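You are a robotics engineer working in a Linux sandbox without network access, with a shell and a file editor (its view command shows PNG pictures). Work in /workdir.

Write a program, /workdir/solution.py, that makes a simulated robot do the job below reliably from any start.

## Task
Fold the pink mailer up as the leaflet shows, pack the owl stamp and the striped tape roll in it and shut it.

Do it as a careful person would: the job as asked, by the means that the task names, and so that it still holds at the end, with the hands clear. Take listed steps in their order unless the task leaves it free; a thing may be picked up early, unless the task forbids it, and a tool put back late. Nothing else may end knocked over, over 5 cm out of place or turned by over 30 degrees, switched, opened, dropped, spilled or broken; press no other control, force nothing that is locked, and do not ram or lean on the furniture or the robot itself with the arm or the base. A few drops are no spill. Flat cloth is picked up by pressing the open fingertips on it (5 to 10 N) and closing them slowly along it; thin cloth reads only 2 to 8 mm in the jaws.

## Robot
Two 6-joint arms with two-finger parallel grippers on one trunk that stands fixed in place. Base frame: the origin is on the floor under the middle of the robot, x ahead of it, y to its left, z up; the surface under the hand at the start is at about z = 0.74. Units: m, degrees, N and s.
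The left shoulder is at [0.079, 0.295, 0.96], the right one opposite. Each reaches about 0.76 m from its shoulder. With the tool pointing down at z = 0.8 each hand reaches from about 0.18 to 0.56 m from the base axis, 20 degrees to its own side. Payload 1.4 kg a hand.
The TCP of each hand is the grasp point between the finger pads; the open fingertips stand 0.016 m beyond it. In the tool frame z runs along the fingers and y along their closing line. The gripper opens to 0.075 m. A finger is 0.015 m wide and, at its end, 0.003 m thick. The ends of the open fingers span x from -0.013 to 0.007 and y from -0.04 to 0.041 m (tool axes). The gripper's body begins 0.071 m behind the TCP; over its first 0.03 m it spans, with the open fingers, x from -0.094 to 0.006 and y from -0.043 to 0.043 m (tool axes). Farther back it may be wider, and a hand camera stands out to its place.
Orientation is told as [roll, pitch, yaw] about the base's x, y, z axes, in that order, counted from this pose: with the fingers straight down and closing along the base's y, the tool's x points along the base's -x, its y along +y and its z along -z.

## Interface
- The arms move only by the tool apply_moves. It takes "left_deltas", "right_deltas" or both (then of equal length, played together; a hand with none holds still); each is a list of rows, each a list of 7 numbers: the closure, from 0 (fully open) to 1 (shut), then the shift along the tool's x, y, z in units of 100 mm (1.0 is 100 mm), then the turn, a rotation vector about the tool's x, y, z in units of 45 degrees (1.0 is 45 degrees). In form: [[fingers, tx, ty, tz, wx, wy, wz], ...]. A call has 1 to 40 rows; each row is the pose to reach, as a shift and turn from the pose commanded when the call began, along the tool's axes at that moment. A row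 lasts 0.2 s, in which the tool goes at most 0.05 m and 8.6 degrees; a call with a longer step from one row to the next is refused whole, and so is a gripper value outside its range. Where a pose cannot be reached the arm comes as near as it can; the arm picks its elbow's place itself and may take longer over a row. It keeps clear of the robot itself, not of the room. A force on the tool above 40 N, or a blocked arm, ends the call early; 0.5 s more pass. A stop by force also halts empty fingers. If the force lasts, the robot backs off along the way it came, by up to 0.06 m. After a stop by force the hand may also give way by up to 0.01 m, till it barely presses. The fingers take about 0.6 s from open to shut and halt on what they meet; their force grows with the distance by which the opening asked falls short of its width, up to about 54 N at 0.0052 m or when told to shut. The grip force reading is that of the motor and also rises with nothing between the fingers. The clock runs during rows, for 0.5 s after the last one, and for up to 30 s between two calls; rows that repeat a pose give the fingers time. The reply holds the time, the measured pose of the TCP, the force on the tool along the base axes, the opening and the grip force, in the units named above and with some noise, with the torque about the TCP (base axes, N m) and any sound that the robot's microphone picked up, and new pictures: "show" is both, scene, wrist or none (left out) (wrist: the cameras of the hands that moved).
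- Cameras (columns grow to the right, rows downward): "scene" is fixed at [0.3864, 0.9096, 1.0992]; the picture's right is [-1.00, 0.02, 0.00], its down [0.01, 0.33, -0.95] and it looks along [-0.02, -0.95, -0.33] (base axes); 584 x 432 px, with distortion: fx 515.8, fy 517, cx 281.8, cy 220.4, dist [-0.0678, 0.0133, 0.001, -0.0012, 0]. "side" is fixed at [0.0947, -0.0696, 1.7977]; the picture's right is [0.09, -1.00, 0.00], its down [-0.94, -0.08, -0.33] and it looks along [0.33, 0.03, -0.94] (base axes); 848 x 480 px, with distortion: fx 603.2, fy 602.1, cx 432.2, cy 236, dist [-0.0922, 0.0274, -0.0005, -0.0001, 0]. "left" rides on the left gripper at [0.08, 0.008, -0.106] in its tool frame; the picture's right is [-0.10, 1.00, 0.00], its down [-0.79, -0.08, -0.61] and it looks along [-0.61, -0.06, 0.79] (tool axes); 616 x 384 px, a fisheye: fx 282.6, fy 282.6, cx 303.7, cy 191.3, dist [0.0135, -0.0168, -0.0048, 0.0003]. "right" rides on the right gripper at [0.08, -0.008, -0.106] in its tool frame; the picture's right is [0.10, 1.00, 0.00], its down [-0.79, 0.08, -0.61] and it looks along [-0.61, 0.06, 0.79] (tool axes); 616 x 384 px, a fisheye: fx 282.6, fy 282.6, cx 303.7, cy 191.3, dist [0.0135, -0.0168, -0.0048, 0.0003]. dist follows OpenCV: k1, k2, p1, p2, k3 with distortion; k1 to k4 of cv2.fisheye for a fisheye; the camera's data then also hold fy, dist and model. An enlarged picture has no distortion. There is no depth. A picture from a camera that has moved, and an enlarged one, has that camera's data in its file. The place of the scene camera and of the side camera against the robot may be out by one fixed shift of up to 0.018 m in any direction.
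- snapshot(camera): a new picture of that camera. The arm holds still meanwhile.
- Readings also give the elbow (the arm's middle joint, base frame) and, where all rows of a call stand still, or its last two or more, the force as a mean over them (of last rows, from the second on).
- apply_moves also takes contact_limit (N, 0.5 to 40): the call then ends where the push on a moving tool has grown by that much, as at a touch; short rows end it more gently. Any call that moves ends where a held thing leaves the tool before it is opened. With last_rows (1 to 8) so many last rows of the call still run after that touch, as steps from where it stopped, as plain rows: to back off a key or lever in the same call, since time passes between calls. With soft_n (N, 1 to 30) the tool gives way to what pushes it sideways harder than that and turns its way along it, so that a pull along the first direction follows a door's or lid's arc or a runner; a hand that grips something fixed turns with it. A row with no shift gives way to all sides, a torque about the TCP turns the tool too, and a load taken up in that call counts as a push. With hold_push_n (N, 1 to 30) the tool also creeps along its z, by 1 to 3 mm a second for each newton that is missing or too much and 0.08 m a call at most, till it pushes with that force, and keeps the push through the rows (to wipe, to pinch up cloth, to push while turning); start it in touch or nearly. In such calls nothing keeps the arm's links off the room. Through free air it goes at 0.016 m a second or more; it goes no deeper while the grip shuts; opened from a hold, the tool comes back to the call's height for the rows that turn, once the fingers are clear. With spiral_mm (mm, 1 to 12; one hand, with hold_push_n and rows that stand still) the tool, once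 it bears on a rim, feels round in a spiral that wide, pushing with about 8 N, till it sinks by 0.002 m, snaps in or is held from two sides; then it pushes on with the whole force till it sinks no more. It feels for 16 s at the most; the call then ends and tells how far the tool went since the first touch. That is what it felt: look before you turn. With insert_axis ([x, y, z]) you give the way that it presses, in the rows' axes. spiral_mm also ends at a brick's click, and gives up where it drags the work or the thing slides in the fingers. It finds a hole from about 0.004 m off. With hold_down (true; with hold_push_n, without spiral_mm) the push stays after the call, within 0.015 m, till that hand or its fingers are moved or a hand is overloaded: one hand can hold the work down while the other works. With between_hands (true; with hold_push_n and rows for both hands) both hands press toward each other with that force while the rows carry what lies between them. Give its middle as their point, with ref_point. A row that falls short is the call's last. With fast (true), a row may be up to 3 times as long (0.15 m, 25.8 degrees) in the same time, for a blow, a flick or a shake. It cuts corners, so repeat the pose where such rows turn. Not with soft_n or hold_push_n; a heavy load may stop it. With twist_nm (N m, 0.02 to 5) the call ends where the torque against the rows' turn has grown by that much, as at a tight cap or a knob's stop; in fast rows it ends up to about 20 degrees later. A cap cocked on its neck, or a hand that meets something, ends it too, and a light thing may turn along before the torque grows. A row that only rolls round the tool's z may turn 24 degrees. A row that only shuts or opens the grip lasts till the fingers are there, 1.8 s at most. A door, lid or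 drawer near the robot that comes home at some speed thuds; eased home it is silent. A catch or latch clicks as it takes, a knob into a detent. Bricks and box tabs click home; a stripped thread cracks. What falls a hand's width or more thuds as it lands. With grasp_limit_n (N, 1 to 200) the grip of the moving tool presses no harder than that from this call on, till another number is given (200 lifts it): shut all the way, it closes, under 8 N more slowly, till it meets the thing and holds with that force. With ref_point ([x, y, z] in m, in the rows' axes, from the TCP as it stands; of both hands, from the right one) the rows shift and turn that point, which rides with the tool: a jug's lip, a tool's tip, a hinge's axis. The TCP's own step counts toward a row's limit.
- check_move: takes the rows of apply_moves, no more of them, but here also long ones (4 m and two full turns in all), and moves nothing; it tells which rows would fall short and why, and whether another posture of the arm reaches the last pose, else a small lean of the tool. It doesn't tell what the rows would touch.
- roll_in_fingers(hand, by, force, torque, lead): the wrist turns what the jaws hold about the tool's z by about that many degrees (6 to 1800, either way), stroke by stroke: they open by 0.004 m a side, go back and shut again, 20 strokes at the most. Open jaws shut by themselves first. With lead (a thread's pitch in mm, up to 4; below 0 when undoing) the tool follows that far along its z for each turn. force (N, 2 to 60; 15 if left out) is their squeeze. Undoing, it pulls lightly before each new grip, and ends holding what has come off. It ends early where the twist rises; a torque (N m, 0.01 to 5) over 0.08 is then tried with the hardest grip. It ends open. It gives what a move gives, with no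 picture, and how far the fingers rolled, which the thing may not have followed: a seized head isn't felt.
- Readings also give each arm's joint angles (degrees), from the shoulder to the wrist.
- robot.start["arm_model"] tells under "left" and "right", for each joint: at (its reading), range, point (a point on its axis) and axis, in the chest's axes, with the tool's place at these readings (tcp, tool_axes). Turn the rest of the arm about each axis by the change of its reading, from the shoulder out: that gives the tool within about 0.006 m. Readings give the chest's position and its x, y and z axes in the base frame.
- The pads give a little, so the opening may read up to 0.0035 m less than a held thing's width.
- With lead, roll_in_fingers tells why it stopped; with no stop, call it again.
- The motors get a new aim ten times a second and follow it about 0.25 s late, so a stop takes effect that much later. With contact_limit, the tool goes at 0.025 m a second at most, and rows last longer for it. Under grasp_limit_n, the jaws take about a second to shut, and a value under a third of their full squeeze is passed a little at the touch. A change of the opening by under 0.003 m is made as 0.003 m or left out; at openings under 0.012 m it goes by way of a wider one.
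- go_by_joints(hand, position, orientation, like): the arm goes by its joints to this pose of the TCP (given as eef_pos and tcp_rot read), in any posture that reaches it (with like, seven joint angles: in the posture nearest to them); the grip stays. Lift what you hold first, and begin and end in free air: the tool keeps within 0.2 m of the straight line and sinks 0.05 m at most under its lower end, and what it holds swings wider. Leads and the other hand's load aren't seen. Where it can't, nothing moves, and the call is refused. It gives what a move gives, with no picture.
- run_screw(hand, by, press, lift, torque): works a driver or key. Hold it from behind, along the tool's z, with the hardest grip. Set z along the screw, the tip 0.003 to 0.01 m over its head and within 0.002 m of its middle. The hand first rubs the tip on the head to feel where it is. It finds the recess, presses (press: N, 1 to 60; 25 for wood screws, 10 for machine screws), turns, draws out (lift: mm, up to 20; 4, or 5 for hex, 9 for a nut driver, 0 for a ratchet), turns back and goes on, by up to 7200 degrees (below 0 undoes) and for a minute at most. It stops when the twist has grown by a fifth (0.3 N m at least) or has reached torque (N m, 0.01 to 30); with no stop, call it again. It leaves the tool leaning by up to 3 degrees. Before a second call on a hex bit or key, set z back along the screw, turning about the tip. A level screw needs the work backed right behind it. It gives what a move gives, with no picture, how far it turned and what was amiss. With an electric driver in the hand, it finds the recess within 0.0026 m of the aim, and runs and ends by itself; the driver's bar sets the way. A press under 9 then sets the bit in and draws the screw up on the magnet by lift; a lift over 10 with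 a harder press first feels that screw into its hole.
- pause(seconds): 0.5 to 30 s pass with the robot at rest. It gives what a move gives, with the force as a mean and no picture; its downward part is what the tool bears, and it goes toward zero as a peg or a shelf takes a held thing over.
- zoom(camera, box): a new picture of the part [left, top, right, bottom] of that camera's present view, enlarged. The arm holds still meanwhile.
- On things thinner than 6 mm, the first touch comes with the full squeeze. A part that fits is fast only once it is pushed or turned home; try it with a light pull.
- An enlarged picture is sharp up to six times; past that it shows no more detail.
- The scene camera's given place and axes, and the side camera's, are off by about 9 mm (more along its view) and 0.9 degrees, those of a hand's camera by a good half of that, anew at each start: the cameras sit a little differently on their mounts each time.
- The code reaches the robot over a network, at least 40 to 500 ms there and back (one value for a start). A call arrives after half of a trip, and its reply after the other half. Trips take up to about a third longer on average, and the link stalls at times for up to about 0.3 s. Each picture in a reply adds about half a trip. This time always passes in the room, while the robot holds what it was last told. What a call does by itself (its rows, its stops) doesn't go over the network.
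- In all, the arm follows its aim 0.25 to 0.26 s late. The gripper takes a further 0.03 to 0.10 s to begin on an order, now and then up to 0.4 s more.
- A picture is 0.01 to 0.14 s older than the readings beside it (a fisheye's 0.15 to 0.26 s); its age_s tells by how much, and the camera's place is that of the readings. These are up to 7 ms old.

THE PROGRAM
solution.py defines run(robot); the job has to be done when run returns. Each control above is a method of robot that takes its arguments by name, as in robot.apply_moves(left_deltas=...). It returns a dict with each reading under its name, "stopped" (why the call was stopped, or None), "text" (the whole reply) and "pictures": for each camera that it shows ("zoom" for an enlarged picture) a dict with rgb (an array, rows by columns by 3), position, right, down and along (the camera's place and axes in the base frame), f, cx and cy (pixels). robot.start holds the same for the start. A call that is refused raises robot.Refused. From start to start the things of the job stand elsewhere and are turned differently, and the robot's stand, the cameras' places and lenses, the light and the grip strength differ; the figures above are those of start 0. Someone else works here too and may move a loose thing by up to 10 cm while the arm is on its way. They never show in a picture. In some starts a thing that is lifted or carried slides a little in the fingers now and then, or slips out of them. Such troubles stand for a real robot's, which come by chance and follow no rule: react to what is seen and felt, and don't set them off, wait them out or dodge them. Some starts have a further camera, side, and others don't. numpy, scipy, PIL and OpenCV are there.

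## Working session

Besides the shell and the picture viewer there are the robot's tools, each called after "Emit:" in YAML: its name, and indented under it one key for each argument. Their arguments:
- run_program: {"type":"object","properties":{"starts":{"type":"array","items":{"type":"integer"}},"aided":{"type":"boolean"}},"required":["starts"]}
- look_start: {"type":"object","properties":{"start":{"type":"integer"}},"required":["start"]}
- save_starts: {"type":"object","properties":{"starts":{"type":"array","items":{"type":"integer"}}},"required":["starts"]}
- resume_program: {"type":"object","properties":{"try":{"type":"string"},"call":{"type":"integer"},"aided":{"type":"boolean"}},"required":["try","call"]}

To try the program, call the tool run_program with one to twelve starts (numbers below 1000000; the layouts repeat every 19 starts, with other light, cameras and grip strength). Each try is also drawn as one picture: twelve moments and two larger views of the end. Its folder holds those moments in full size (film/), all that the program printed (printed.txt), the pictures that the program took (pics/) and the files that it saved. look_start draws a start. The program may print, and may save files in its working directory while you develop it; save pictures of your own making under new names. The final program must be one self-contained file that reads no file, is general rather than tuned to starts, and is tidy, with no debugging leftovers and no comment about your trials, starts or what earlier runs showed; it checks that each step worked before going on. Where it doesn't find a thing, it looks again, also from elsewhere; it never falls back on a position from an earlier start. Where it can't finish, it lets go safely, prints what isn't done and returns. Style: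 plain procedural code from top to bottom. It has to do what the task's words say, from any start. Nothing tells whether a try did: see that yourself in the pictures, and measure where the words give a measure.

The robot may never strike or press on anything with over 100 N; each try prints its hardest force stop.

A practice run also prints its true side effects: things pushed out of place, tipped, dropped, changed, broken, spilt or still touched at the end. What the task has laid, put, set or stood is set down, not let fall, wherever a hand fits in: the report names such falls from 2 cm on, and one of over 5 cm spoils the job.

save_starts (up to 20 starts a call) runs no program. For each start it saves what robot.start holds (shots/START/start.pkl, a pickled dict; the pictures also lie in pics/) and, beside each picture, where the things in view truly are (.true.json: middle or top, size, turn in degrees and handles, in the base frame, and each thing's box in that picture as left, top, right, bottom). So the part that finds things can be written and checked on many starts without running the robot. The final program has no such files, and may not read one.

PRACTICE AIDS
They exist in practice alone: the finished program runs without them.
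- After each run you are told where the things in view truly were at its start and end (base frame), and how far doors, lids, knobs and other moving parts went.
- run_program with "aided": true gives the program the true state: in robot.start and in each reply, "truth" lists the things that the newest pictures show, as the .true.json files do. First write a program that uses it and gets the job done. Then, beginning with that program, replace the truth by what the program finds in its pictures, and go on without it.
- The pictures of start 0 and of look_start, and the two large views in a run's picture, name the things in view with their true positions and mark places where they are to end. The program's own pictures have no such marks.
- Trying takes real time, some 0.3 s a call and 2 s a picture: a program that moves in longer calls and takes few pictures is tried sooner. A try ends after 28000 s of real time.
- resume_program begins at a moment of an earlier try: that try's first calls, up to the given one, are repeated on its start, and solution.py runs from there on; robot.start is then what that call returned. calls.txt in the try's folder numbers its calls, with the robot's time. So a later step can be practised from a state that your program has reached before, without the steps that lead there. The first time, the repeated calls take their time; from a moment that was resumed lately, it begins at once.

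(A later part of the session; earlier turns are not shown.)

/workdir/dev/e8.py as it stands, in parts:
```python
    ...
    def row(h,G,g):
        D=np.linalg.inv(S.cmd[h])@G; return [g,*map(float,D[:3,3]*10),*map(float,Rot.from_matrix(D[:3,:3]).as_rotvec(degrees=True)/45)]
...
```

View /workdir/m.png

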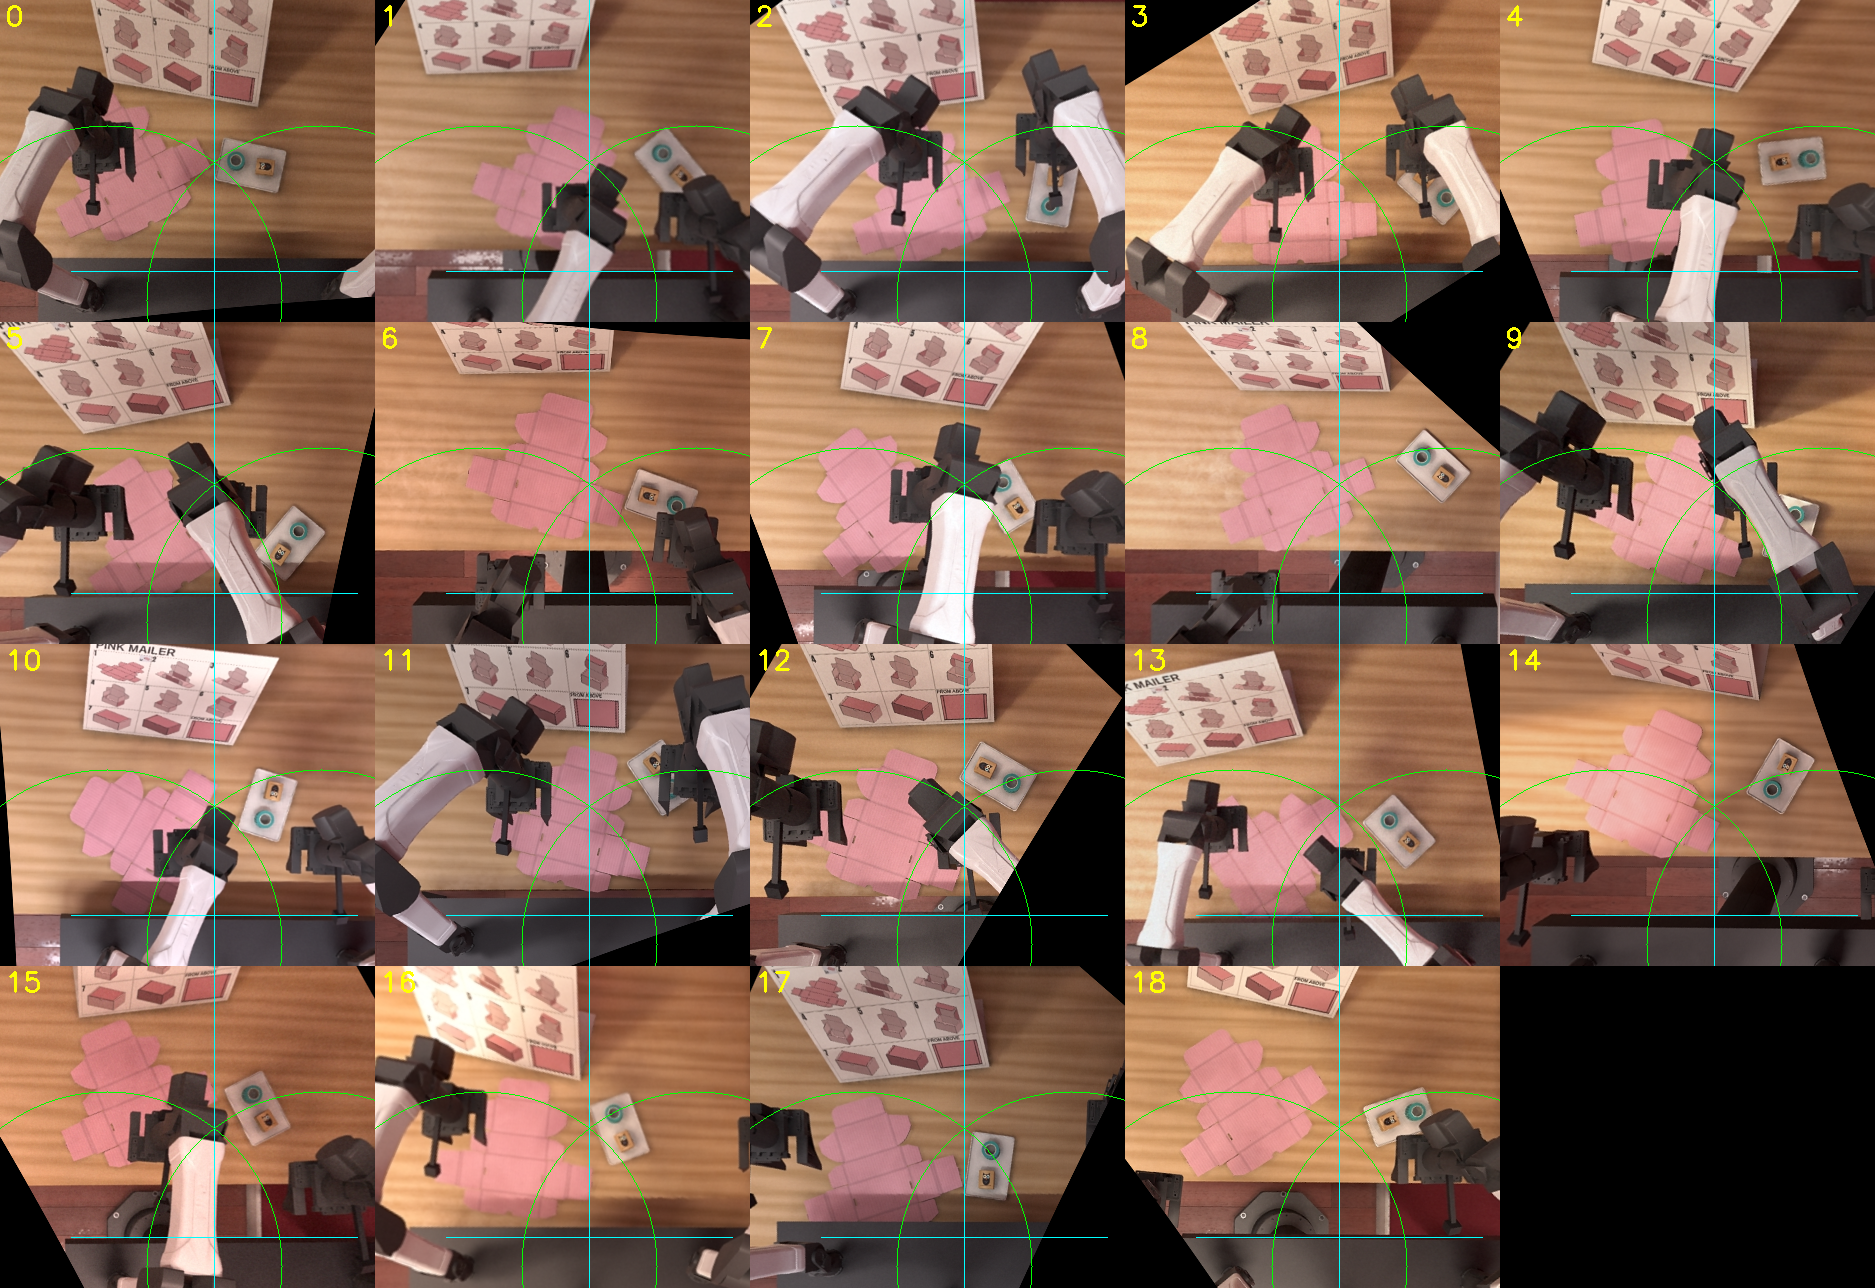

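```bash
cd /workdir/dev
mkdir -p n; cd n; cat > core.py <<'E'
import re
from itertools import product
from types import SimpleNamespace

import cv2
import numpy as np
from scipy.spatial.distance import cdist
from scipy.spatial.transform import Rotation as Rot

HANDS = ('left', 'right')
OTHER = {'left': 'right', 'right': 'left'}
SIDE = {'left': -1, 'right': 1}
TABLE = 0.74
U, V, UP = np.eye(3)
NO_FORCE = np.zeros(3)
S = SimpleNamespace()


class Trouble(Exception):
    """A step did not go as planned."""


# ---------------------------------------------------------------- geometry

def unit(v):
    return np.asarray(v, float) / np.linalg.norm(v)


def cs(deg):
    return np.cos(np.radians(deg)), np.sin(np.radians(deg))


def rotv(v):
    return cv2.Rodrigues(np.asarray(v, float))[0]


def rot(axis, deg):
    return rotv(unit(axis) * np.radians(deg))


def logr(R):
    return Rot.from_matrix(R).as_rotvec()


def T(p, R):
    M = np.eye(4)
    M[:3, :3], M[:3, 3] = R, p
    return M


def apply(M, P):
    return np.asarray(P) @ M[:3, :3].T + M[:3, 3]


def frame(z, x):
    """Tool axes with the fingers along z and the tool's x as near to x as can be."""
    z = unit(z)
    x = unit(x - z * (np.asarray(x) @ z))
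    return np.c_[x, np.cross(z, x), z]


def blend(A, B, t):
    return T(A[:3, 3] * (1 - t) + B[:3, 3] * t, A[:3, :3] @ rotv(logr(A[:3, :3].T @ B[:3, :3]) * t))


def apart(A, B):
    return np.linalg.norm(A[:3, 3] - B[:3, 3]), np.degrees(np.linalg.norm(logr(A[:3, :3].T @ B[:3, :3])))


# ---------------------------------------------------------------- the arms

JOINTS = [0, 1, 3, 4, 5, 6]
STIFFNESS = np.array([80, 80, 80, 10, 10, 10.])
HALF_OPEN = 0.0375
TIP = np.array([0.001, 0, 0.016])


def chain(axes, points, tool, q):
    """Tool poses, joint axes and joint points for rows of joint angles."""
    q = np.radians(np.atleast_2d(q))
    R, p = np.tile(np.eye(3), (len(q), 1, 1)), np.zeros((len(q), 3))
    ax, pt = [], []
    for i in range(6):
        ax.append(R @ axes[i])
        pt.append(R @ points[i] + p)
        R = R @ Rot.from_rotvec(q[:, i:i + 1] * axes[i]).as_matrix()
        p = pt[-1] - R @ points[i]
    M = np.tile(np.eye(4), (len(q), 1, 1))
    M[:, :3, :3], M[:, :3, 3] = R, p
    return M @ tool, np.stack(ax, 1), np.stack(pt, 1)


def read_arms(start):
    """Both arm models, turned to all joints at zero."""
    S.arm = {}
    for h in HANDS:
        m, chest = start['arm_model'][h], np.array(start['chest position'])
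        axes = np.array([unit(m['axis'][j]) for j in JOINTS])
        tool = T(m['tcp'] + chest, Rot.from_matrix(np.array(m['tool_axes']).T).as_matrix())
        M, ax, pt = chain(axes, np.array(m['point'])[JOINTS] + chest, tool, -np.array(m['at'])[JOINTS])
        S.arm[h] = SimpleNamespace(axes=ax[0], points=pt[0], tool=M[0], range=np.array(m['range'])[JOINTS])


def fk(h, q):
    a = S.arm[h]
    return chain(a.axes, a.points, a.tool, q)


def ik(h, G):
    """Elbow-up joint angles for a stack of tool poses; out of reach, the elbow comes out overstretched."""
    a, s = S.arm[h], SIDE[h]
    P = a.points
    wrist = np.array([P[5, 0], P[0, 1], P[5, 2]])
    D = np.reshape(G, (-1, 4, 4)) @ np.linalg.inv(a.tool)
    W = D[:, :3, :3] @ wrist + D[:, :3, 3] - P[0]
    yaw = np.arctan2(W[:, 1], W[:, 0])
    M = Rot.from_rotvec(-yaw[:, None] * UP).as_matrix() @ D[:, :3, :3]
    pitch = np.arctan2(s * M[:, 0, 1], s * M[:, 2, 1])
    roll = np.arctan2(s * M[:, 1, 0], -s * M[:, 1, 2])
    upper, fore, link = [(b - c)[2] + 1j * (b - c)[0] for b, c in ((P[2], P[1]), (P[3], P[2]), (wrist, P[3]))]
    end = W[:, 2] + 1j * np.hypot(W[:, 0], W[:, 1]) - (P[1] - P[0]) @ [1j, 0, 1] - link * np.exp(1j * pitch)
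    cosine = (abs(end) ** 2 - abs(upper) ** 2 - abs(fore) ** 2) / (2 * abs(upper) * abs(fore))
    elbow = np.arccos(np.clip(cosine, -1, 1)) - np.angle(fore / upper) - 2 * np.maximum(cosine - 1, 0)
    shoulder = np.angle(end / (upper + fore * np.exp(1j * elbow)))
    bend = np.angle(np.exp(1j * (pitch - shoulder - elbow)))
    return np.degrees(np.c_[s * yaw, shoulder, elbow, bend, np.arccos(np.clip(M[:, 1, 1], -1, 1)), roll])


def joints(h, reply=None):
    return np.array((reply or S.last)[h + '_joint angles'])[JOINTS]


def reading(h, reply=None):
    r = reply or S.last
    return T(r[h + '_eef_pos'], Rot.from_euler('xyz', r[h + '_tcp_rot'], degrees=True).as_matrix() * [-1, 1, -1])


def true_pose(h, reply=None):
    """The tool's pose with the joint offsets that the cameras have found."""
    q = joints(h, reply)
    M = fk(h, [q, q + S.offset[h]])[0]
    return reading(h, reply) @ np.linalg.inv(M[0]) @ M[1]


def in_box(h, point=TIP):
    """Where a point of the tool is, in the mailer's frame."""
    return apply(np.linalg.inv(S.box) @ true_pose(h), point)


def way(place, R, grip, point=TIP, force=NO_FORCE):
    """A waypoint in the mailer's frame: the tool's point at that place, pushing with that force."""
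    return SimpleNamespace(pose=T(place - R @ point, R), grip=grip, point=np.asarray(point), force=np.asarray(force, float))


def pushing(w, force):
    return SimpleNamespace(**{**vars(w), 'force': np.asarray(force, float)})


def shifted(w, by):
    return way(apply(w.pose, w.point) + by, w.pose[:3, :3], w.grip, w.point)


def corner(R, toward, grip=1., finger=None):
    """The corner of the fingertips that leads in a direction."""
    y = HALF_OPEN * (1 - grip)
    ys = (-y - 0.0025, y + 0.0025) if finger is None else (finger * y, finger * (y + 0.0025))
    C = np.array(list(product((-0.0046, 0.0065), ys, [0.016])))
    lead = C @ R.T @ toward
    weight = np.exp((lead - lead.max()) / 0.0004)
    return weight @ C / weight.sum()


def aims(h, ways):
    """Joint angles at the waypoints, and the angles to command so that the soft joints give the forces there."""
    G = S.box @ np.array([w.pose for w in ways])
    q = ik(h, G)
    _, ax, pt = fk(h, q)
    at = np.array([apply(g, w.point) for g, w in zip(G, ways)])
    F = np.array([w.force for w in ways]) @ S.box[:3, :3].T
    return q, q - S.offset[h] + np.degrees(np.einsum('nji,ni->nj', np.cross(ax, at[:, None] - pt), F) / STIFFNESS)


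# ---------------------------------------------------------------- room to move

FINGER_BALLS = np.array([(1, 1.5, 12, 4), (4, 4, -10, 5), (-16, 3, 0, 4), (-27, 5, -18, 6), (0, 8, -32, 9), (-48, 8, -34, 9),
                         (-70, 10, -46, 10), (-85, 11, -56, 10), (-4, 11, -56, 11), (-44, 11, -56, 11)]) / 1000
BODY_BALLS = np.array([(x, y, -83, 14) for x in (-8, -44, -80) for y in (-30, 0, 30)]
                      + [(-44, 0, -110, 29), (10, 0, -120, 10), (40, 0, -120, 10), (80, 0, -115, 22)]) / 1000
BALL_RADII = np.r_[np.tile(FINGER_BALLS[:, 3], 2), BODY_BALLS[:, 3], 0.04, 0.04, 0.037, 0.037, [0.03] * 6]
IS_TIP = np.isin(np.arange(len(BALL_RADII)), [0, 1, 2, 10, 11, 12])
BEAM = np.array([[-0.2, -0.42, 0.85], [0.14, 0.42, 0.895]])


def balls(h, q, grip):
    """Centres of the spheres that stand for fingers, gripper, camera, wrist and forearm."""
    M, ax, pt = fk(h, q)
    gap = HALF_OPEN * (1 - np.broadcast_to(grip, len(M)))[:, None, None] * V
    fingers = FINGER_BALLS[:, :3] + gap
    local = np.concatenate([fingers, fingers * [1, -1, 1], np.tile(BODY_BALLS[:, :3], (len(M), 1, 1))], 1)
    arm = [pt[:, j] + k * ax[:, j] for j in (4, 3) for k in (-0.02, 0.02)]
    arm += [pt[:, 3] + (pt[:, 2] - pt[:, 3]) * t for t in np.linspace(0.17, 1, 6)]
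    return np.concatenate([local @ M[:, :3, :3].transpose(0, 2, 1) + M[:, None, :3, 3], np.stack(arm, 1)], 1)


def joint_room(h, q):
    """Distance from the joints' ends, at 2 mm a degree."""
    lo, hi = S.arm[h].range.T
    return 0.002 * np.minimum(q - lo - [0, 0, 14, 0, 8, 0], hi - q - [0, 0, 0, 0, 8, 0]).min()


def beam_room(B):
    out = np.maximum(BEAM[0] - B, B - BEAM[1])
    return (np.linalg.norm(np.maximum(out, 0), axis=-1) + np.minimum(out.max(-1), 0) - BALL_RADII).min()


def thing_room(B, points, which):
    """Distance of some of the spheres from the table and from points on things."""
    B, r = B[:, which].reshape(-1, 3), np.tile(BALL_RADII[which], len(B))
    return (np.minimum(B[:, 2] - TABLE, cdist(B, points).min(1)) - r).min()


def arm_room(A, B):
    """Distance between the arms, row by row."""
    return (np.linalg.norm(A[:, :, None] - B[:, None], axis=-1) - BALL_RADII[:, None] - BALL_RADII).min()


def balls_now(h):
    return balls(h, np.array([joints(h) + S.offset[h], ik(h, S.command[h])[0]]), S.grip[h])


def option(h, ways, things, cost=0., **notes):
    """One way of doing a step with a hand, with the room that it leaves."""
    q, told = aims(h, ways)
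    room = min(joint_room(h, q - S.offset[h]), joint_room(h, told), 0.004 * (17 - np.abs(told + S.offset[h] - q).max()))
    o = SimpleNamespace(hand=h, ways=ways, cost=cost, room=room, **notes)
    if room > -0.01:
        grips = [w.grip for w in ways]
        o.balls, o.told = balls(h, q, grips), balls(h, told, grips)
        o.room = min(room, beam_room(o.balls), beam_room(o.told), thing_room(o.balls, things, ~IS_TIP) + 0.01)
    return o


def merit(room, cost):
    return min(room, 0.02) + 0.15 * min(room, 0.05) - cost


def best(options, helpers=None):
    """The roomiest option, or the roomiest pair of a working and a helping hand."""
    def ranked(some):
        return sorted((o for o in some if o.room > 0), key=lambda o: -merit(o.room, o.cost))
    found, top = None, -np.inf
    helpers = None if helpers is None else ranked(helpers)
    for a in ranked(options)[:40]:
        for b in [None] if helpers is None else [b for b in helpers if b.hand != a.hand][:40]:
            room, cost = (a.room, a.cost) if b is None else (min(a.room, b.room), a.cost + b.cost)
            if b is not None and merit(room, cost) > top:
                room = min(room, arm_room(a.balls, b.balls[-1:]), arm_room(a.told, b.told[-1:]))
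            if room > 0 and merit(room, cost) > top:
                found, top, S.room = a if b is None else (a, b), merit(room, cost), room
    if found is None:
        raise Trouble('no room for the hands')
    return found


# ---------------------------------------------------------------- moving

def note(reply):
    if 'left_eef_pos' in reply:
        S.last = reply
    return reply


def play(poses, grips, **settings):
    """Sends commanded poses row by row; raises Trouble where the robot does not get through."""
    count = len(next(iter(poses.values())))
    for i in range(0, count, 40):
        rows = {}
        for h in poses:
            steps = np.linalg.inv(S.command[h]) @ np.array(poses[h][i:i + 40])
            rows[h + '_deltas'] = np.c_[grips[h][i:i + 40], steps[:, :3, 3] * 10, np.degrees(logr(steps[:, :3, :3])) / 45].tolist()
        reply = note(S.robot.apply_moves(**rows, **settings))
        short = reply['stopped'] or re.search(r'out of reach.*', reply['text'])
        for h in poses:
            S.command[h], S.grip[h] = poses[h][i:i + 40][-1], grips[h][i:i + 40][-1]
        if short:
            S.command = {h: reading(h) for h in HANDS}
            raise Trouble('a move was cut short: %s' % (reply['stopped'] or short[0]))


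def follow(step=0.02, turn=6., rest=0, limit=None, **ways):
    """Moves one or both hands through waypoints, together; step and turn are the most per row."""
    ways = {h: w if isinstance(w, list) else [w] for h, w in ways.items()}
    goals, poses, grips = {}, {}, {}
    for h, W in ways.items():
        q, told = aims(h, W)
        goals[h] = S.box @ np.array([w.pose for w in W]) @ np.linalg.inv(fk(h, q)[0]) @ fk(h, told)[0]
        poses[h], grips[h] = [S.command[h]], [S.grip[h]]
    for k in range(max(map(len, ways.values()))):
        ends = {h: min(k, len(ways[h]) - 1) for h in ways}
        gaps = np.array([apart(poses[h][-1], goals[h][ends[h]]) for h in ways])
        n = max(1, int(np.ceil((gaps / [step, turn]).max())))
        for h, j in ends.items():
            begin = poses[h][-1]
            poses[h] += [blend(begin, goals[h][j], (i + 1) / n) for i in range(n)]
            grips[h] += list(np.linspace(grips[h][-1], ways[h][j].grip, n + 1)[1:])
    play({h: p[1:] + p[-1:] * rest for h, p in poses.items()}, {h: g[1:] + g[-1:] * rest for h, g in grips.items()},
         **({} if limit is None else {'grasp_limit_n': limit}))


def travel(h, goal, grip=None):
    """Takes a hand through free air to a waypoint or to joint angles, by the shortest roomy way."""
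    begin = ik(h, S.command[h])[0]
    end, grip = (goal, S.grip[h] if grip is None else grip) if isinstance(goal, np.ndarray) else (aims(h, [goal])[1][0], goal.grip)
    things, other, every = obstacles(), balls_now(OTHER[h]), np.ones(len(BALL_RADII), bool)

    def room(q):
        B = np.concatenate([balls(h, q + S.offset[h], g) for g in {grip, S.grip[h]}])
        return min(thing_room(B, things, every), beam_room(B), arm_room(B, other[:1]), arm_room(B, other[1:]))

    def line(a, b):
        ends = fk(h, [a, b])[0]
        return np.linspace(a, b, 2 + int(max(np.abs(a - b).max() / 4, *np.divide(apart(*ends), [0.015, 5]))))[1:]

    need = min(0.02, room(np.array([begin, end])) - 0.003)
    dice = np.random.default_rng(0)
    lo, hi = S.arm[h].range.T
    middle = (begin + end) / 2 + dice.normal(size=(400, 6)) * [20, 25, 20, 20, 20, 20] * dice.uniform(0.1, 1.2, (400, 1))
    middle = np.clip(middle, lo + 12, hi - 12)
    routes = [[begin, m, end] for m in [(begin + end) / 2, *middle]]
    routes += [[begin, begin + m - routes[0][1], end + m - routes[0][1], end] for m in middle]
    for route in sorted(routes, key=lambda r: np.linalg.norm(np.diff(r, axis=0) * [2, 2, 2, 1, 1, 0.5], axis=1).sum()):
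        if len(route) > 3 and joint_room(h, np.array(route[1:-1])) < 0.01 or room(np.array(route[1:-1])) < need:
            continue
        path = np.concatenate([line(a, b) for a, b in zip(route, route[1:])])
        if room(path) >= need:
            break
    else:
        raise Trouble('no free way for the %s hand' % h)
    poses, M = [S.command[h]], fk(h, path)[0]
    for here, ahead in zip(M, [*M[1:], None]):
        while (np.divide(apart(poses[-1], here), [0.045, 8.]) > 1).any():
            poses.append(blend(poses[-1], here, 0.9 / np.divide(apart(poses[-1], here), [0.045, 8.]).max()))
        if ahead is None or (np.divide(apart(poses[-1], ahead), [0.04, 8.]) > 1).any():
            poses.append(here)
    poses = poses[1:] + poses[-1:]
    play({h: poses}, {h: [grip] * len(poses)})
E
cat > t.py <<'E'
import pickle
exec(open('core.py').read())
st=pickle.load(open('/workdir/shots/4/start.pkl','rb')); read_arms(st); S.last=st
r=np.random.default_rng(0)
for h in HANDS:
    q=r.uniform([-60,-20,30,-80,10,-110],[60,60,150,80,170,110],(200,6)); M=fk(h,q)[0]; e=np.abs(ik(h,M)-q).max(1); print(np.percentile(e,[50,90,100]), apart(fk(h,joints(h))[0][0],reading(h)))
B=pickle.load(open('../clearB.pkl','rb'))
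e=[arm_room(balls('left',ik('left',b[1]),b[0]),balls('right',ik('right',b[2]),b[0])) for b in B]; print(np.percentile(e,[0,5,25,50,75,95,100])*1000)
E
python3 t.py
```

```text
[1.63616896e-02 3.46582843e-02 1.79984984e+02] (np.float64(0.0004745965805713339), np.float64(0.026539993256760524))
[0.01131407 0.02697975 0.12183736] (np.float64(0.0004930975081974495), np.float64(0.11951773168216713))
[-39.95193529 -21.242799   -12.34860788  -6.30695525  -0.55903974
   8.73888943  15.00972629]
```

```bash
cd /workdir; ls; ls dev dev/n runs
```

```text
__pycache__
dev
m.png
m0.png
m1.png
pics
runs
shots
solution.py
start0
dev:
blank_raw.png
cal0.py
clearB.pkl
e1.py
e2.py
e3.py
e4.py
e5.py
e6.py
e7.py
e8.py
ex0.py
ex1.py
kin0.py
lib0.py
mk.sh
mont.py
n
parts
pr.sh
pr0.py
t1.py
t10.py
t11.py
t12.py
t2.py
t3.py
t4.py
t5.py
t6.py
t7.py
t8.py
t9.py
txt.py
vis0.py
vis1.py
world0.py

dev/n:
core.py
t.py

runs:
002_start0
003_start8
004_start15
005_start6
006_start6
007_start6
008_start6
009_start6
010_start6
011_start6
012_start6
013_start6
014_start6
015_start6
016_start6
```

```bash
cd /workdir/dev; cat n/core.py
```

```text
import re
from itertools import product
from types import SimpleNamespace

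import cv2
import numpy as np
from scipy.spatial.distance import cdist
from scipy.spatial.transform import Rotation as Rot

HANDS = ('left', 'right')
OTHER = {'left': 'right', 'right': 'left'}
SIDE = {'left': -1, 'right': 1}
TABLE = 0.74
U, V, UP = np.eye(3)
NO_FORCE = np.zeros(3)
S = SimpleNamespace()


class Trouble(Exception):
    """A step did not go as planned."""


# ---------------------------------------------------------------- geometry

def unit(v):
    return np.asarray(v, float) / np.linalg.norm(v)


def cs(deg):
    return np.cos(np.radians(deg)), np.sin(np.radians(deg))


def rotv(v):
    return cv2.Rodrigues(np.asarray(v, float))[0]


def rot(axis, deg):
    return rotv(unit(axis) * np.radians(deg))


def logr(R):
    return Rot.from_matrix(R).as_rotvec()


def T(p, R):
    M = np.eye(4)
    M[:3, :3], M[:3, 3] = R, p
    return M


def apply(M, P):
    return np.asarray(P) @ M[:3, :3].T + M[:3, 3]


def frame(z, x):
    """Tool axes with the fingers along z and the tool's x as near to x as can be."""
    z = unit(z)
    x = unit(x - z * (np.asarray(x) @ z))
    return np.c_[x, np.cross(z, x), z]


def blend(A, B, t):
    return T(A[:3, 3] * (1 - t) + B[:3, 3] * t, A[:3, :3] @ rotv(logr(A[:3, :3].T @ B[:3, :3]) * t))


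def apart(A, B):
    return np.linalg.norm(A[:3, 3] - B[:3, 3]), np.degrees(np.linalg.norm(logr(A[:3, :3].T @ B[:3, :3])))


# ---------------------------------------------------------------- the arms

JOINTS = [0, 1, 3, 4, 5, 6]
STIFFNESS = np.array([80, 80, 80, 10, 10, 10.])
HALF_OPEN = 0.0375
TIP = np.array([0.001, 0, 0.016])


def chain(axes, points, tool, q):
    """Tool poses, joint axes and joint points for rows of joint angles."""
    q = np.radians(np.atleast_2d(q))
    R, p = np.tile(np.eye(3), (len(q), 1, 1)), np.zeros((len(q), 3))
    ax, pt = [], []
    for i in range(6):
        ax.append(R @ axes[i])
        pt.append(R @ points[i] + p)
        R = R @ Rot.from_rotvec(q[:, i:i + 1] * axes[i]).as_matrix()
        p = pt[-1] - R @ points[i]
    M = np.tile(np.eye(4), (len(q), 1, 1))
    M[:, :3, :3], M[:, :3, 3] = R, p
    return M @ tool, np.stack(ax, 1), np.stack(pt, 1)


def read_arms(start):
    """Both arm models, turned to all joints at zero."""
    S.arm = {}
    for h in HANDS:
        m, chest = start['arm_model'][h], np.array(start['chest position'])
        axes = np.array([unit(m['axis'][j]) for j in JOINTS])
        tool = T(m['tcp'] + chest, Rot.from_matrix(np.array(m['tool_axes']).T).as_matrix())
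        M, ax, pt = chain(axes, np.array(m['point'])[JOINTS] + chest, tool, -np.array(m['at'])[JOINTS])
        S.arm[h] = SimpleNamespace(axes=ax[0], points=pt[0], tool=M[0], range=np.array(m['range'])[JOINTS])


def fk(h, q):
    a = S.arm[h]
    return chain(a.axes, a.points, a.tool, q)


def ik(h, G):
    """Elbow-up joint angles for a stack of tool poses; out of reach, the elbow comes out overstretched."""
    a, s = S.arm[h], SIDE[h]
    P = a.points
    wrist = np.array([P[5, 0], P[0, 1], P[5, 2]])
    D = np.reshape(G, (-1, 4, 4)) @ np.linalg.inv(a.tool)
    W = D[:, :3, :3] @ wrist + D[:, :3, 3] - P[0]
    yaw = np.arctan2(W[:, 1], W[:, 0])
    M = Rot.from_rotvec(-yaw[:, None] * UP).as_matrix() @ D[:, :3, :3]
    pitch = np.arctan2(s * M[:, 0, 1], s * M[:, 2, 1])
    roll = np.arctan2(s * M[:, 1, 0], -s * M[:, 1, 2])
    upper, fore, link = [(b - c)[2] + 1j * (b - c)[0] for b, c in ((P[2], P[1]), (P[3], P[2]), (wrist, P[3]))]
    end = W[:, 2] + 1j * np.hypot(W[:, 0], W[:, 1]) - (P[1] - P[0]) @ [1j, 0, 1] - link * np.exp(1j * pitch)
    cosine = (abs(end) ** 2 - abs(upper) ** 2 - abs(fore) ** 2) / (2 * abs(upper) * abs(fore))
    elbow = np.arccos(np.clip(cosine, -1, 1)) - np.angle(fore / upper) - 2 * np.maximum(cosine - 1, 0)
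    shoulder = np.angle(end / (upper + fore * np.exp(1j * elbow)))
    bend = np.angle(np.exp(1j * (pitch - shoulder - elbow)))
    return np.degrees(np.c_[s * yaw, shoulder, elbow, bend, np.arccos(np.clip(M[:, 1, 1], -1, 1)), roll])


def joints(h, reply=None):
    return np.array((reply or S.last)[h + '_joint angles'])[JOINTS]


def reading(h, reply=None):
    r = reply or S.last
    return T(r[h + '_eef_pos'], Rot.from_euler('xyz', r[h + '_tcp_rot'], degrees=True).as_matrix() * [-1, 1, -1])


def true_pose(h, reply=None):
    """The tool's pose with the joint offsets that the cameras have found."""
    q = joints(h, reply)
    M = fk(h, [q, q + S.offset[h]])[0]
    return reading(h, reply) @ np.linalg.inv(M[0]) @ M[1]


def in_box(h, point=TIP):
    """Where a point of the tool is, in the mailer's frame."""
    return apply(np.linalg.inv(S.box) @ true_pose(h), point)


def way(place, R, grip, point=TIP, force=NO_FORCE):
    """A waypoint in the mailer's frame: the tool's point at that place, pushing with that force."""
    return SimpleNamespace(pose=T(place - R @ point, R), grip=grip, point=np.asarray(point), force=np.asarray(force, float))


def pushing(w, force):
    return SimpleNamespace(**{**vars(w), 'force': np.asarray(force, float)})


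def shifted(w, by):
    return way(apply(w.pose, w.point) + by, w.pose[:3, :3], w.grip, w.point)


def corner(R, toward, grip=1., finger=None):
    """The corner of the fingertips that leads in a direction."""
    y = HALF_OPEN * (1 - grip)
    ys = (-y - 0.0025, y + 0.0025) if finger is None else (finger * y, finger * (y + 0.0025))
    C = np.array(list(product((-0.0046, 0.0065), ys, [0.016])))
    lead = C @ R.T @ toward
    weight = np.exp((lead - lead.max()) / 0.0004)
    return weight @ C / weight.sum()


def aims(h, ways):
    """Joint angles at the waypoints, and the angles to command so that the soft joints give the forces there."""
    G = S.box @ np.array([w.pose for w in ways])
    q = ik(h, G)
    _, ax, pt = fk(h, q)
    at = np.array([apply(g, w.point) for g, w in zip(G, ways)])
    F = np.array([w.force for w in ways]) @ S.box[:3, :3].T
    return q, q - S.offset[h] + np.degrees(np.einsum('nji,ni->nj', np.cross(ax, at[:, None] - pt), F) / STIFFNESS)


# ---------------------------------------------------------------- room to move

FINGER_BALLS = np.array([(1, 1.5, 12, 4), (4, 4, -10, 5), (-16, 3, 0, 4), (-27, 5, -18, 6), (0, 8, -32, 9), (-48, 8, -34, 9),
                         (-70, 10, -46, 10), (-85, 11, -56, 10), (-4, 11, -56, 11), (-44, 11, -56, 11)]) / 1000
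BODY_BALLS = np.array([(x, y, -83, 14) for x in (-8, -44, -80) for y in (-30, 0, 30)]
                      + [(-44, 0, -110, 29), (10, 0, -120, 10), (40, 0, -120, 10), (80, 0, -115, 22)]) / 1000
BALL_RADII = np.r_[np.tile(FINGER_BALLS[:, 3], 2), BODY_BALLS[:, 3], 0.04, 0.04, 0.037, 0.037, [0.03] * 6]
IS_TIP = np.isin(np.arange(len(BALL_RADII)), [0, 1, 2, 10, 11, 12])
BEAM = np.array([[-0.2, -0.42, 0.85], [0.14, 0.42, 0.895]])


def balls(h, q, grip):
    """Centres of the spheres that stand for fingers, gripper, camera, wrist and forearm."""
    M, ax, pt = fk(h, q)
    gap = HALF_OPEN * (1 - np.broadcast_to(grip, len(M)))[:, None, None] * V
    fingers = FINGER_BALLS[:, :3] + gap
    local = np.concatenate([fingers, fingers * [1, -1, 1], np.tile(BODY_BALLS[:, :3], (len(M), 1, 1))], 1)
    arm = [pt[:, j] + k * ax[:, j] for j in (4, 3) for k in (-0.02, 0.02)]
    arm += [pt[:, 3] + (pt[:, 2] - pt[:, 3]) * t for t in np.linspace(0.17, 1, 6)]
    return np.concatenate([local @ M[:, :3, :3].transpose(0, 2, 1) + M[:, None, :3, 3], np.stack(arm, 1)], 1)


def joint_room(h, q):
    """Distance from the joints' ends, at 2 mm a degree."""
    lo, hi = S.arm[h].range.T
    return 0.002 * np.minimum(q - lo - [0, 0, 14, 0, 8, 0], hi - q - [0, 0, 0, 0, 8, 0]).min()


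def beam_room(B):
    out = np.maximum(BEAM[0] - B, B - BEAM[1])
    return (np.linalg.norm(np.maximum(out, 0), axis=-1) + np.minimum(out.max(-1), 0) - BALL_RADII).min()


def thing_room(B, points, which):
    """Distance of some of the spheres from the table and from points on things."""
    B, r = B[:, which].reshape(-1, 3), np.tile(BALL_RADII[which], len(B))
    return (np.minimum(B[:, 2] - TABLE, cdist(B, points).min(1)) - r).min()


def arm_room(A, B):
    """Distance between the arms, row by row."""
    return (np.linalg.norm(A[:, :, None] - B[:, None], axis=-1) - BALL_RADII[:, None] - BALL_RADII).min()


def balls_now(h):
    return balls(h, np.array([joints(h) + S.offset[h], ik(h, S.command[h])[0]]), S.grip[h])


def option(h, ways, things, cost=0., **notes):
    """One way of doing a step with a hand, with the room that it leaves."""
    q, told = aims(h, ways)
    room = min(joint_room(h, q - S.offset[h]), joint_room(h, told), 0.004 * (17 - np.abs(told + S.offset[h] - q).max()))
    o = SimpleNamespace(hand=h, ways=ways, cost=cost, room=room, **notes)
    if room > -0.01:
        grips = [w.grip for w in ways]
        o.balls, o.told = balls(h, q, grips), balls(h, told, grips)
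        o.room = min(room, beam_room(o.balls), beam_room(o.told), thing_room(o.balls, things, ~IS_TIP) + 0.01)
    return o


def merit(room, cost):
    return min(room, 0.02) + 0.15 * min(room, 0.05) - cost


def best(options, helpers=None):
    """The roomiest option, or the roomiest pair of a working and a helping hand."""
    def ranked(some):
        return sorted((o for o in some if o.room > 0), key=lambda o: -merit(o.room, o.cost))
    found, top = None, -np.inf
    helpers = None if helpers is None else ranked(helpers)
    for a in ranked(options)[:40]:
        for b in [None] if helpers is None else [b for b in helpers if b.hand != a.hand][:40]:
            room, cost = (a.room, a.cost) if b is None else (min(a.room, b.room), a.cost + b.cost)
            if b is not None and merit(room, cost) > top:
                room = min(room, arm_room(a.balls, b.balls[-1:]), arm_room(a.told, b.told[-1:]))
            if room > 0 and merit(room, cost) > top:
                found, top, S.room = a if b is None else (a, b), merit(room, cost), room
    if found is None:
        raise Trouble('no room for the hands')
    return found


# ---------------------------------------------------------------- moving

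def note(reply):
    if 'left_eef_pos' in reply:
        S.last = reply
    return reply


def play(poses, grips, **settings):
    """Sends commanded poses row by row; raises Trouble where the robot does not get through."""
    count = len(next(iter(poses.values())))
    for i in range(0, count, 40):
        rows = {}
        for h in poses:
            steps = np.linalg.inv(S.command[h]) @ np.array(poses[h][i:i + 40])
            rows[h + '_deltas'] = np.c_[grips[h][i:i + 40], steps[:, :3, 3] * 10, np.degrees(logr(steps[:, :3, :3])) / 45].tolist()
        reply = note(S.robot.apply_moves(**rows, **settings))
        short = reply['stopped'] or re.search(r'out of reach.*', reply['text'])
        for h in poses:
            S.command[h], S.grip[h] = poses[h][i:i + 40][-1], grips[h][i:i + 40][-1]
        if short:
            S.command = {h: reading(h) for h in HANDS}
            raise Trouble('a move was cut short: %s' % (reply['stopped'] or short[0]))


def follow(step=0.02, turn=6., rest=0, limit=None, **ways):
    """Moves one or both hands through waypoints, together; step and turn are the most per row."""
    ways = {h: w if isinstance(w, list) else [w] for h, w in ways.items()}
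    goals, poses, grips = {}, {}, {}
    for h, W in ways.items():
        q, told = aims(h, W)
        goals[h] = S.box @ np.array([w.pose for w in W]) @ np.linalg.inv(fk(h, q)[0]) @ fk(h, told)[0]
        poses[h], grips[h] = [S.command[h]], [S.grip[h]]
    for k in range(max(map(len, ways.values()))):
        ends = {h: min(k, len(ways[h]) - 1) for h in ways}
        gaps = np.array([apart(poses[h][-1], goals[h][ends[h]]) for h in ways])
        n = max(1, int(np.ceil((gaps / [step, turn]).max())))
        for h, j in ends.items():
            begin = poses[h][-1]
            poses[h] += [blend(begin, goals[h][j], (i + 1) / n) for i in range(n)]
            grips[h] += list(np.linspace(grips[h][-1], ways[h][j].grip, n + 1)[1:])
    play({h: p[1:] + p[-1:] * rest for h, p in poses.items()}, {h: g[1:] + g[-1:] * rest for h, g in grips.items()},
         **({} if limit is None else {'grasp_limit_n': limit}))


def travel(h, goal, grip=None):
    """Takes a hand through free air to a waypoint or to joint angles, by the shortest roomy way."""
    begin = ik(h, S.command[h])[0]
    end, grip = (goal, S.grip[h] if grip is None else grip) if isinstance(goal, np.ndarray) else (aims(h, [goal])[1][0], goal.grip)
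    things, other, every = obstacles(), balls_now(OTHER[h]), np.ones(len(BALL_RADII), bool)

    def room(q):
        B = np.concatenate([balls(h, q + S.offset[h], g) for g in {grip, S.grip[h]}])
        return min(thing_room(B, things, every), beam_room(B), arm_room(B, other[:1]), arm_room(B, other[1:]))

    def line(a, b):
        ends = fk(h, [a, b])[0]
        return np.linspace(a, b, 2 + int(max(np.abs(a - b).max() / 4, *np.divide(apart(*ends), [0.015, 5]))))[1:]

    need = min(0.02, room(np.array([begin, end])) - 0.003)
    dice = np.random.default_rng(0)
    lo, hi = S.arm[h].range.T
    middle = (begin + end) / 2 + dice.normal(size=(400, 6)) * [20, 25, 20, 20, 20, 20] * dice.uniform(0.1, 1.2, (400, 1))
    middle = np.clip(middle, lo + 12, hi - 12)
    routes = [[begin, m, end] for m in [(begin + end) / 2, *middle]]
    routes += [[begin, begin + m - routes[0][1], end + m - routes[0][1], end] for m in middle]
    for route in sorted(routes, key=lambda r: np.linalg.norm(np.diff(r, axis=0) * [2, 2, 2, 1, 1, 0.5], axis=1).sum()):
        if len(route) > 3 and joint_room(h, np.array(route[1:-1])) < 0.01 or room(np.array(route[1:-1])) < need:
            continue
        path = np.concatenate([line(a, b) for a, b in zip(route, route[1:])])
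        if room(path) >= need:
            break
    else:
        raise Trouble('no free way for the %s hand' % h)
    poses, M = [S.command[h]], fk(h, path)[0]
    for here, ahead in zip(M, [*M[1:], None]):
        while (np.divide(apart(poses[-1], here), [0.045, 8.]) > 1).any():
            poses.append(blend(poses[-1], here, 0.9 / np.divide(apart(poses[-1], here), [0.045, 8.]).max()))
        if ahead is None or (np.divide(apart(poses[-1], ahead), [0.04, 8.]) > 1).any():
            poses.append(here)
    poses = poses[1:] + poses[-1:]
    play({h: poses}, {h: [grip] * len(poses)})
```

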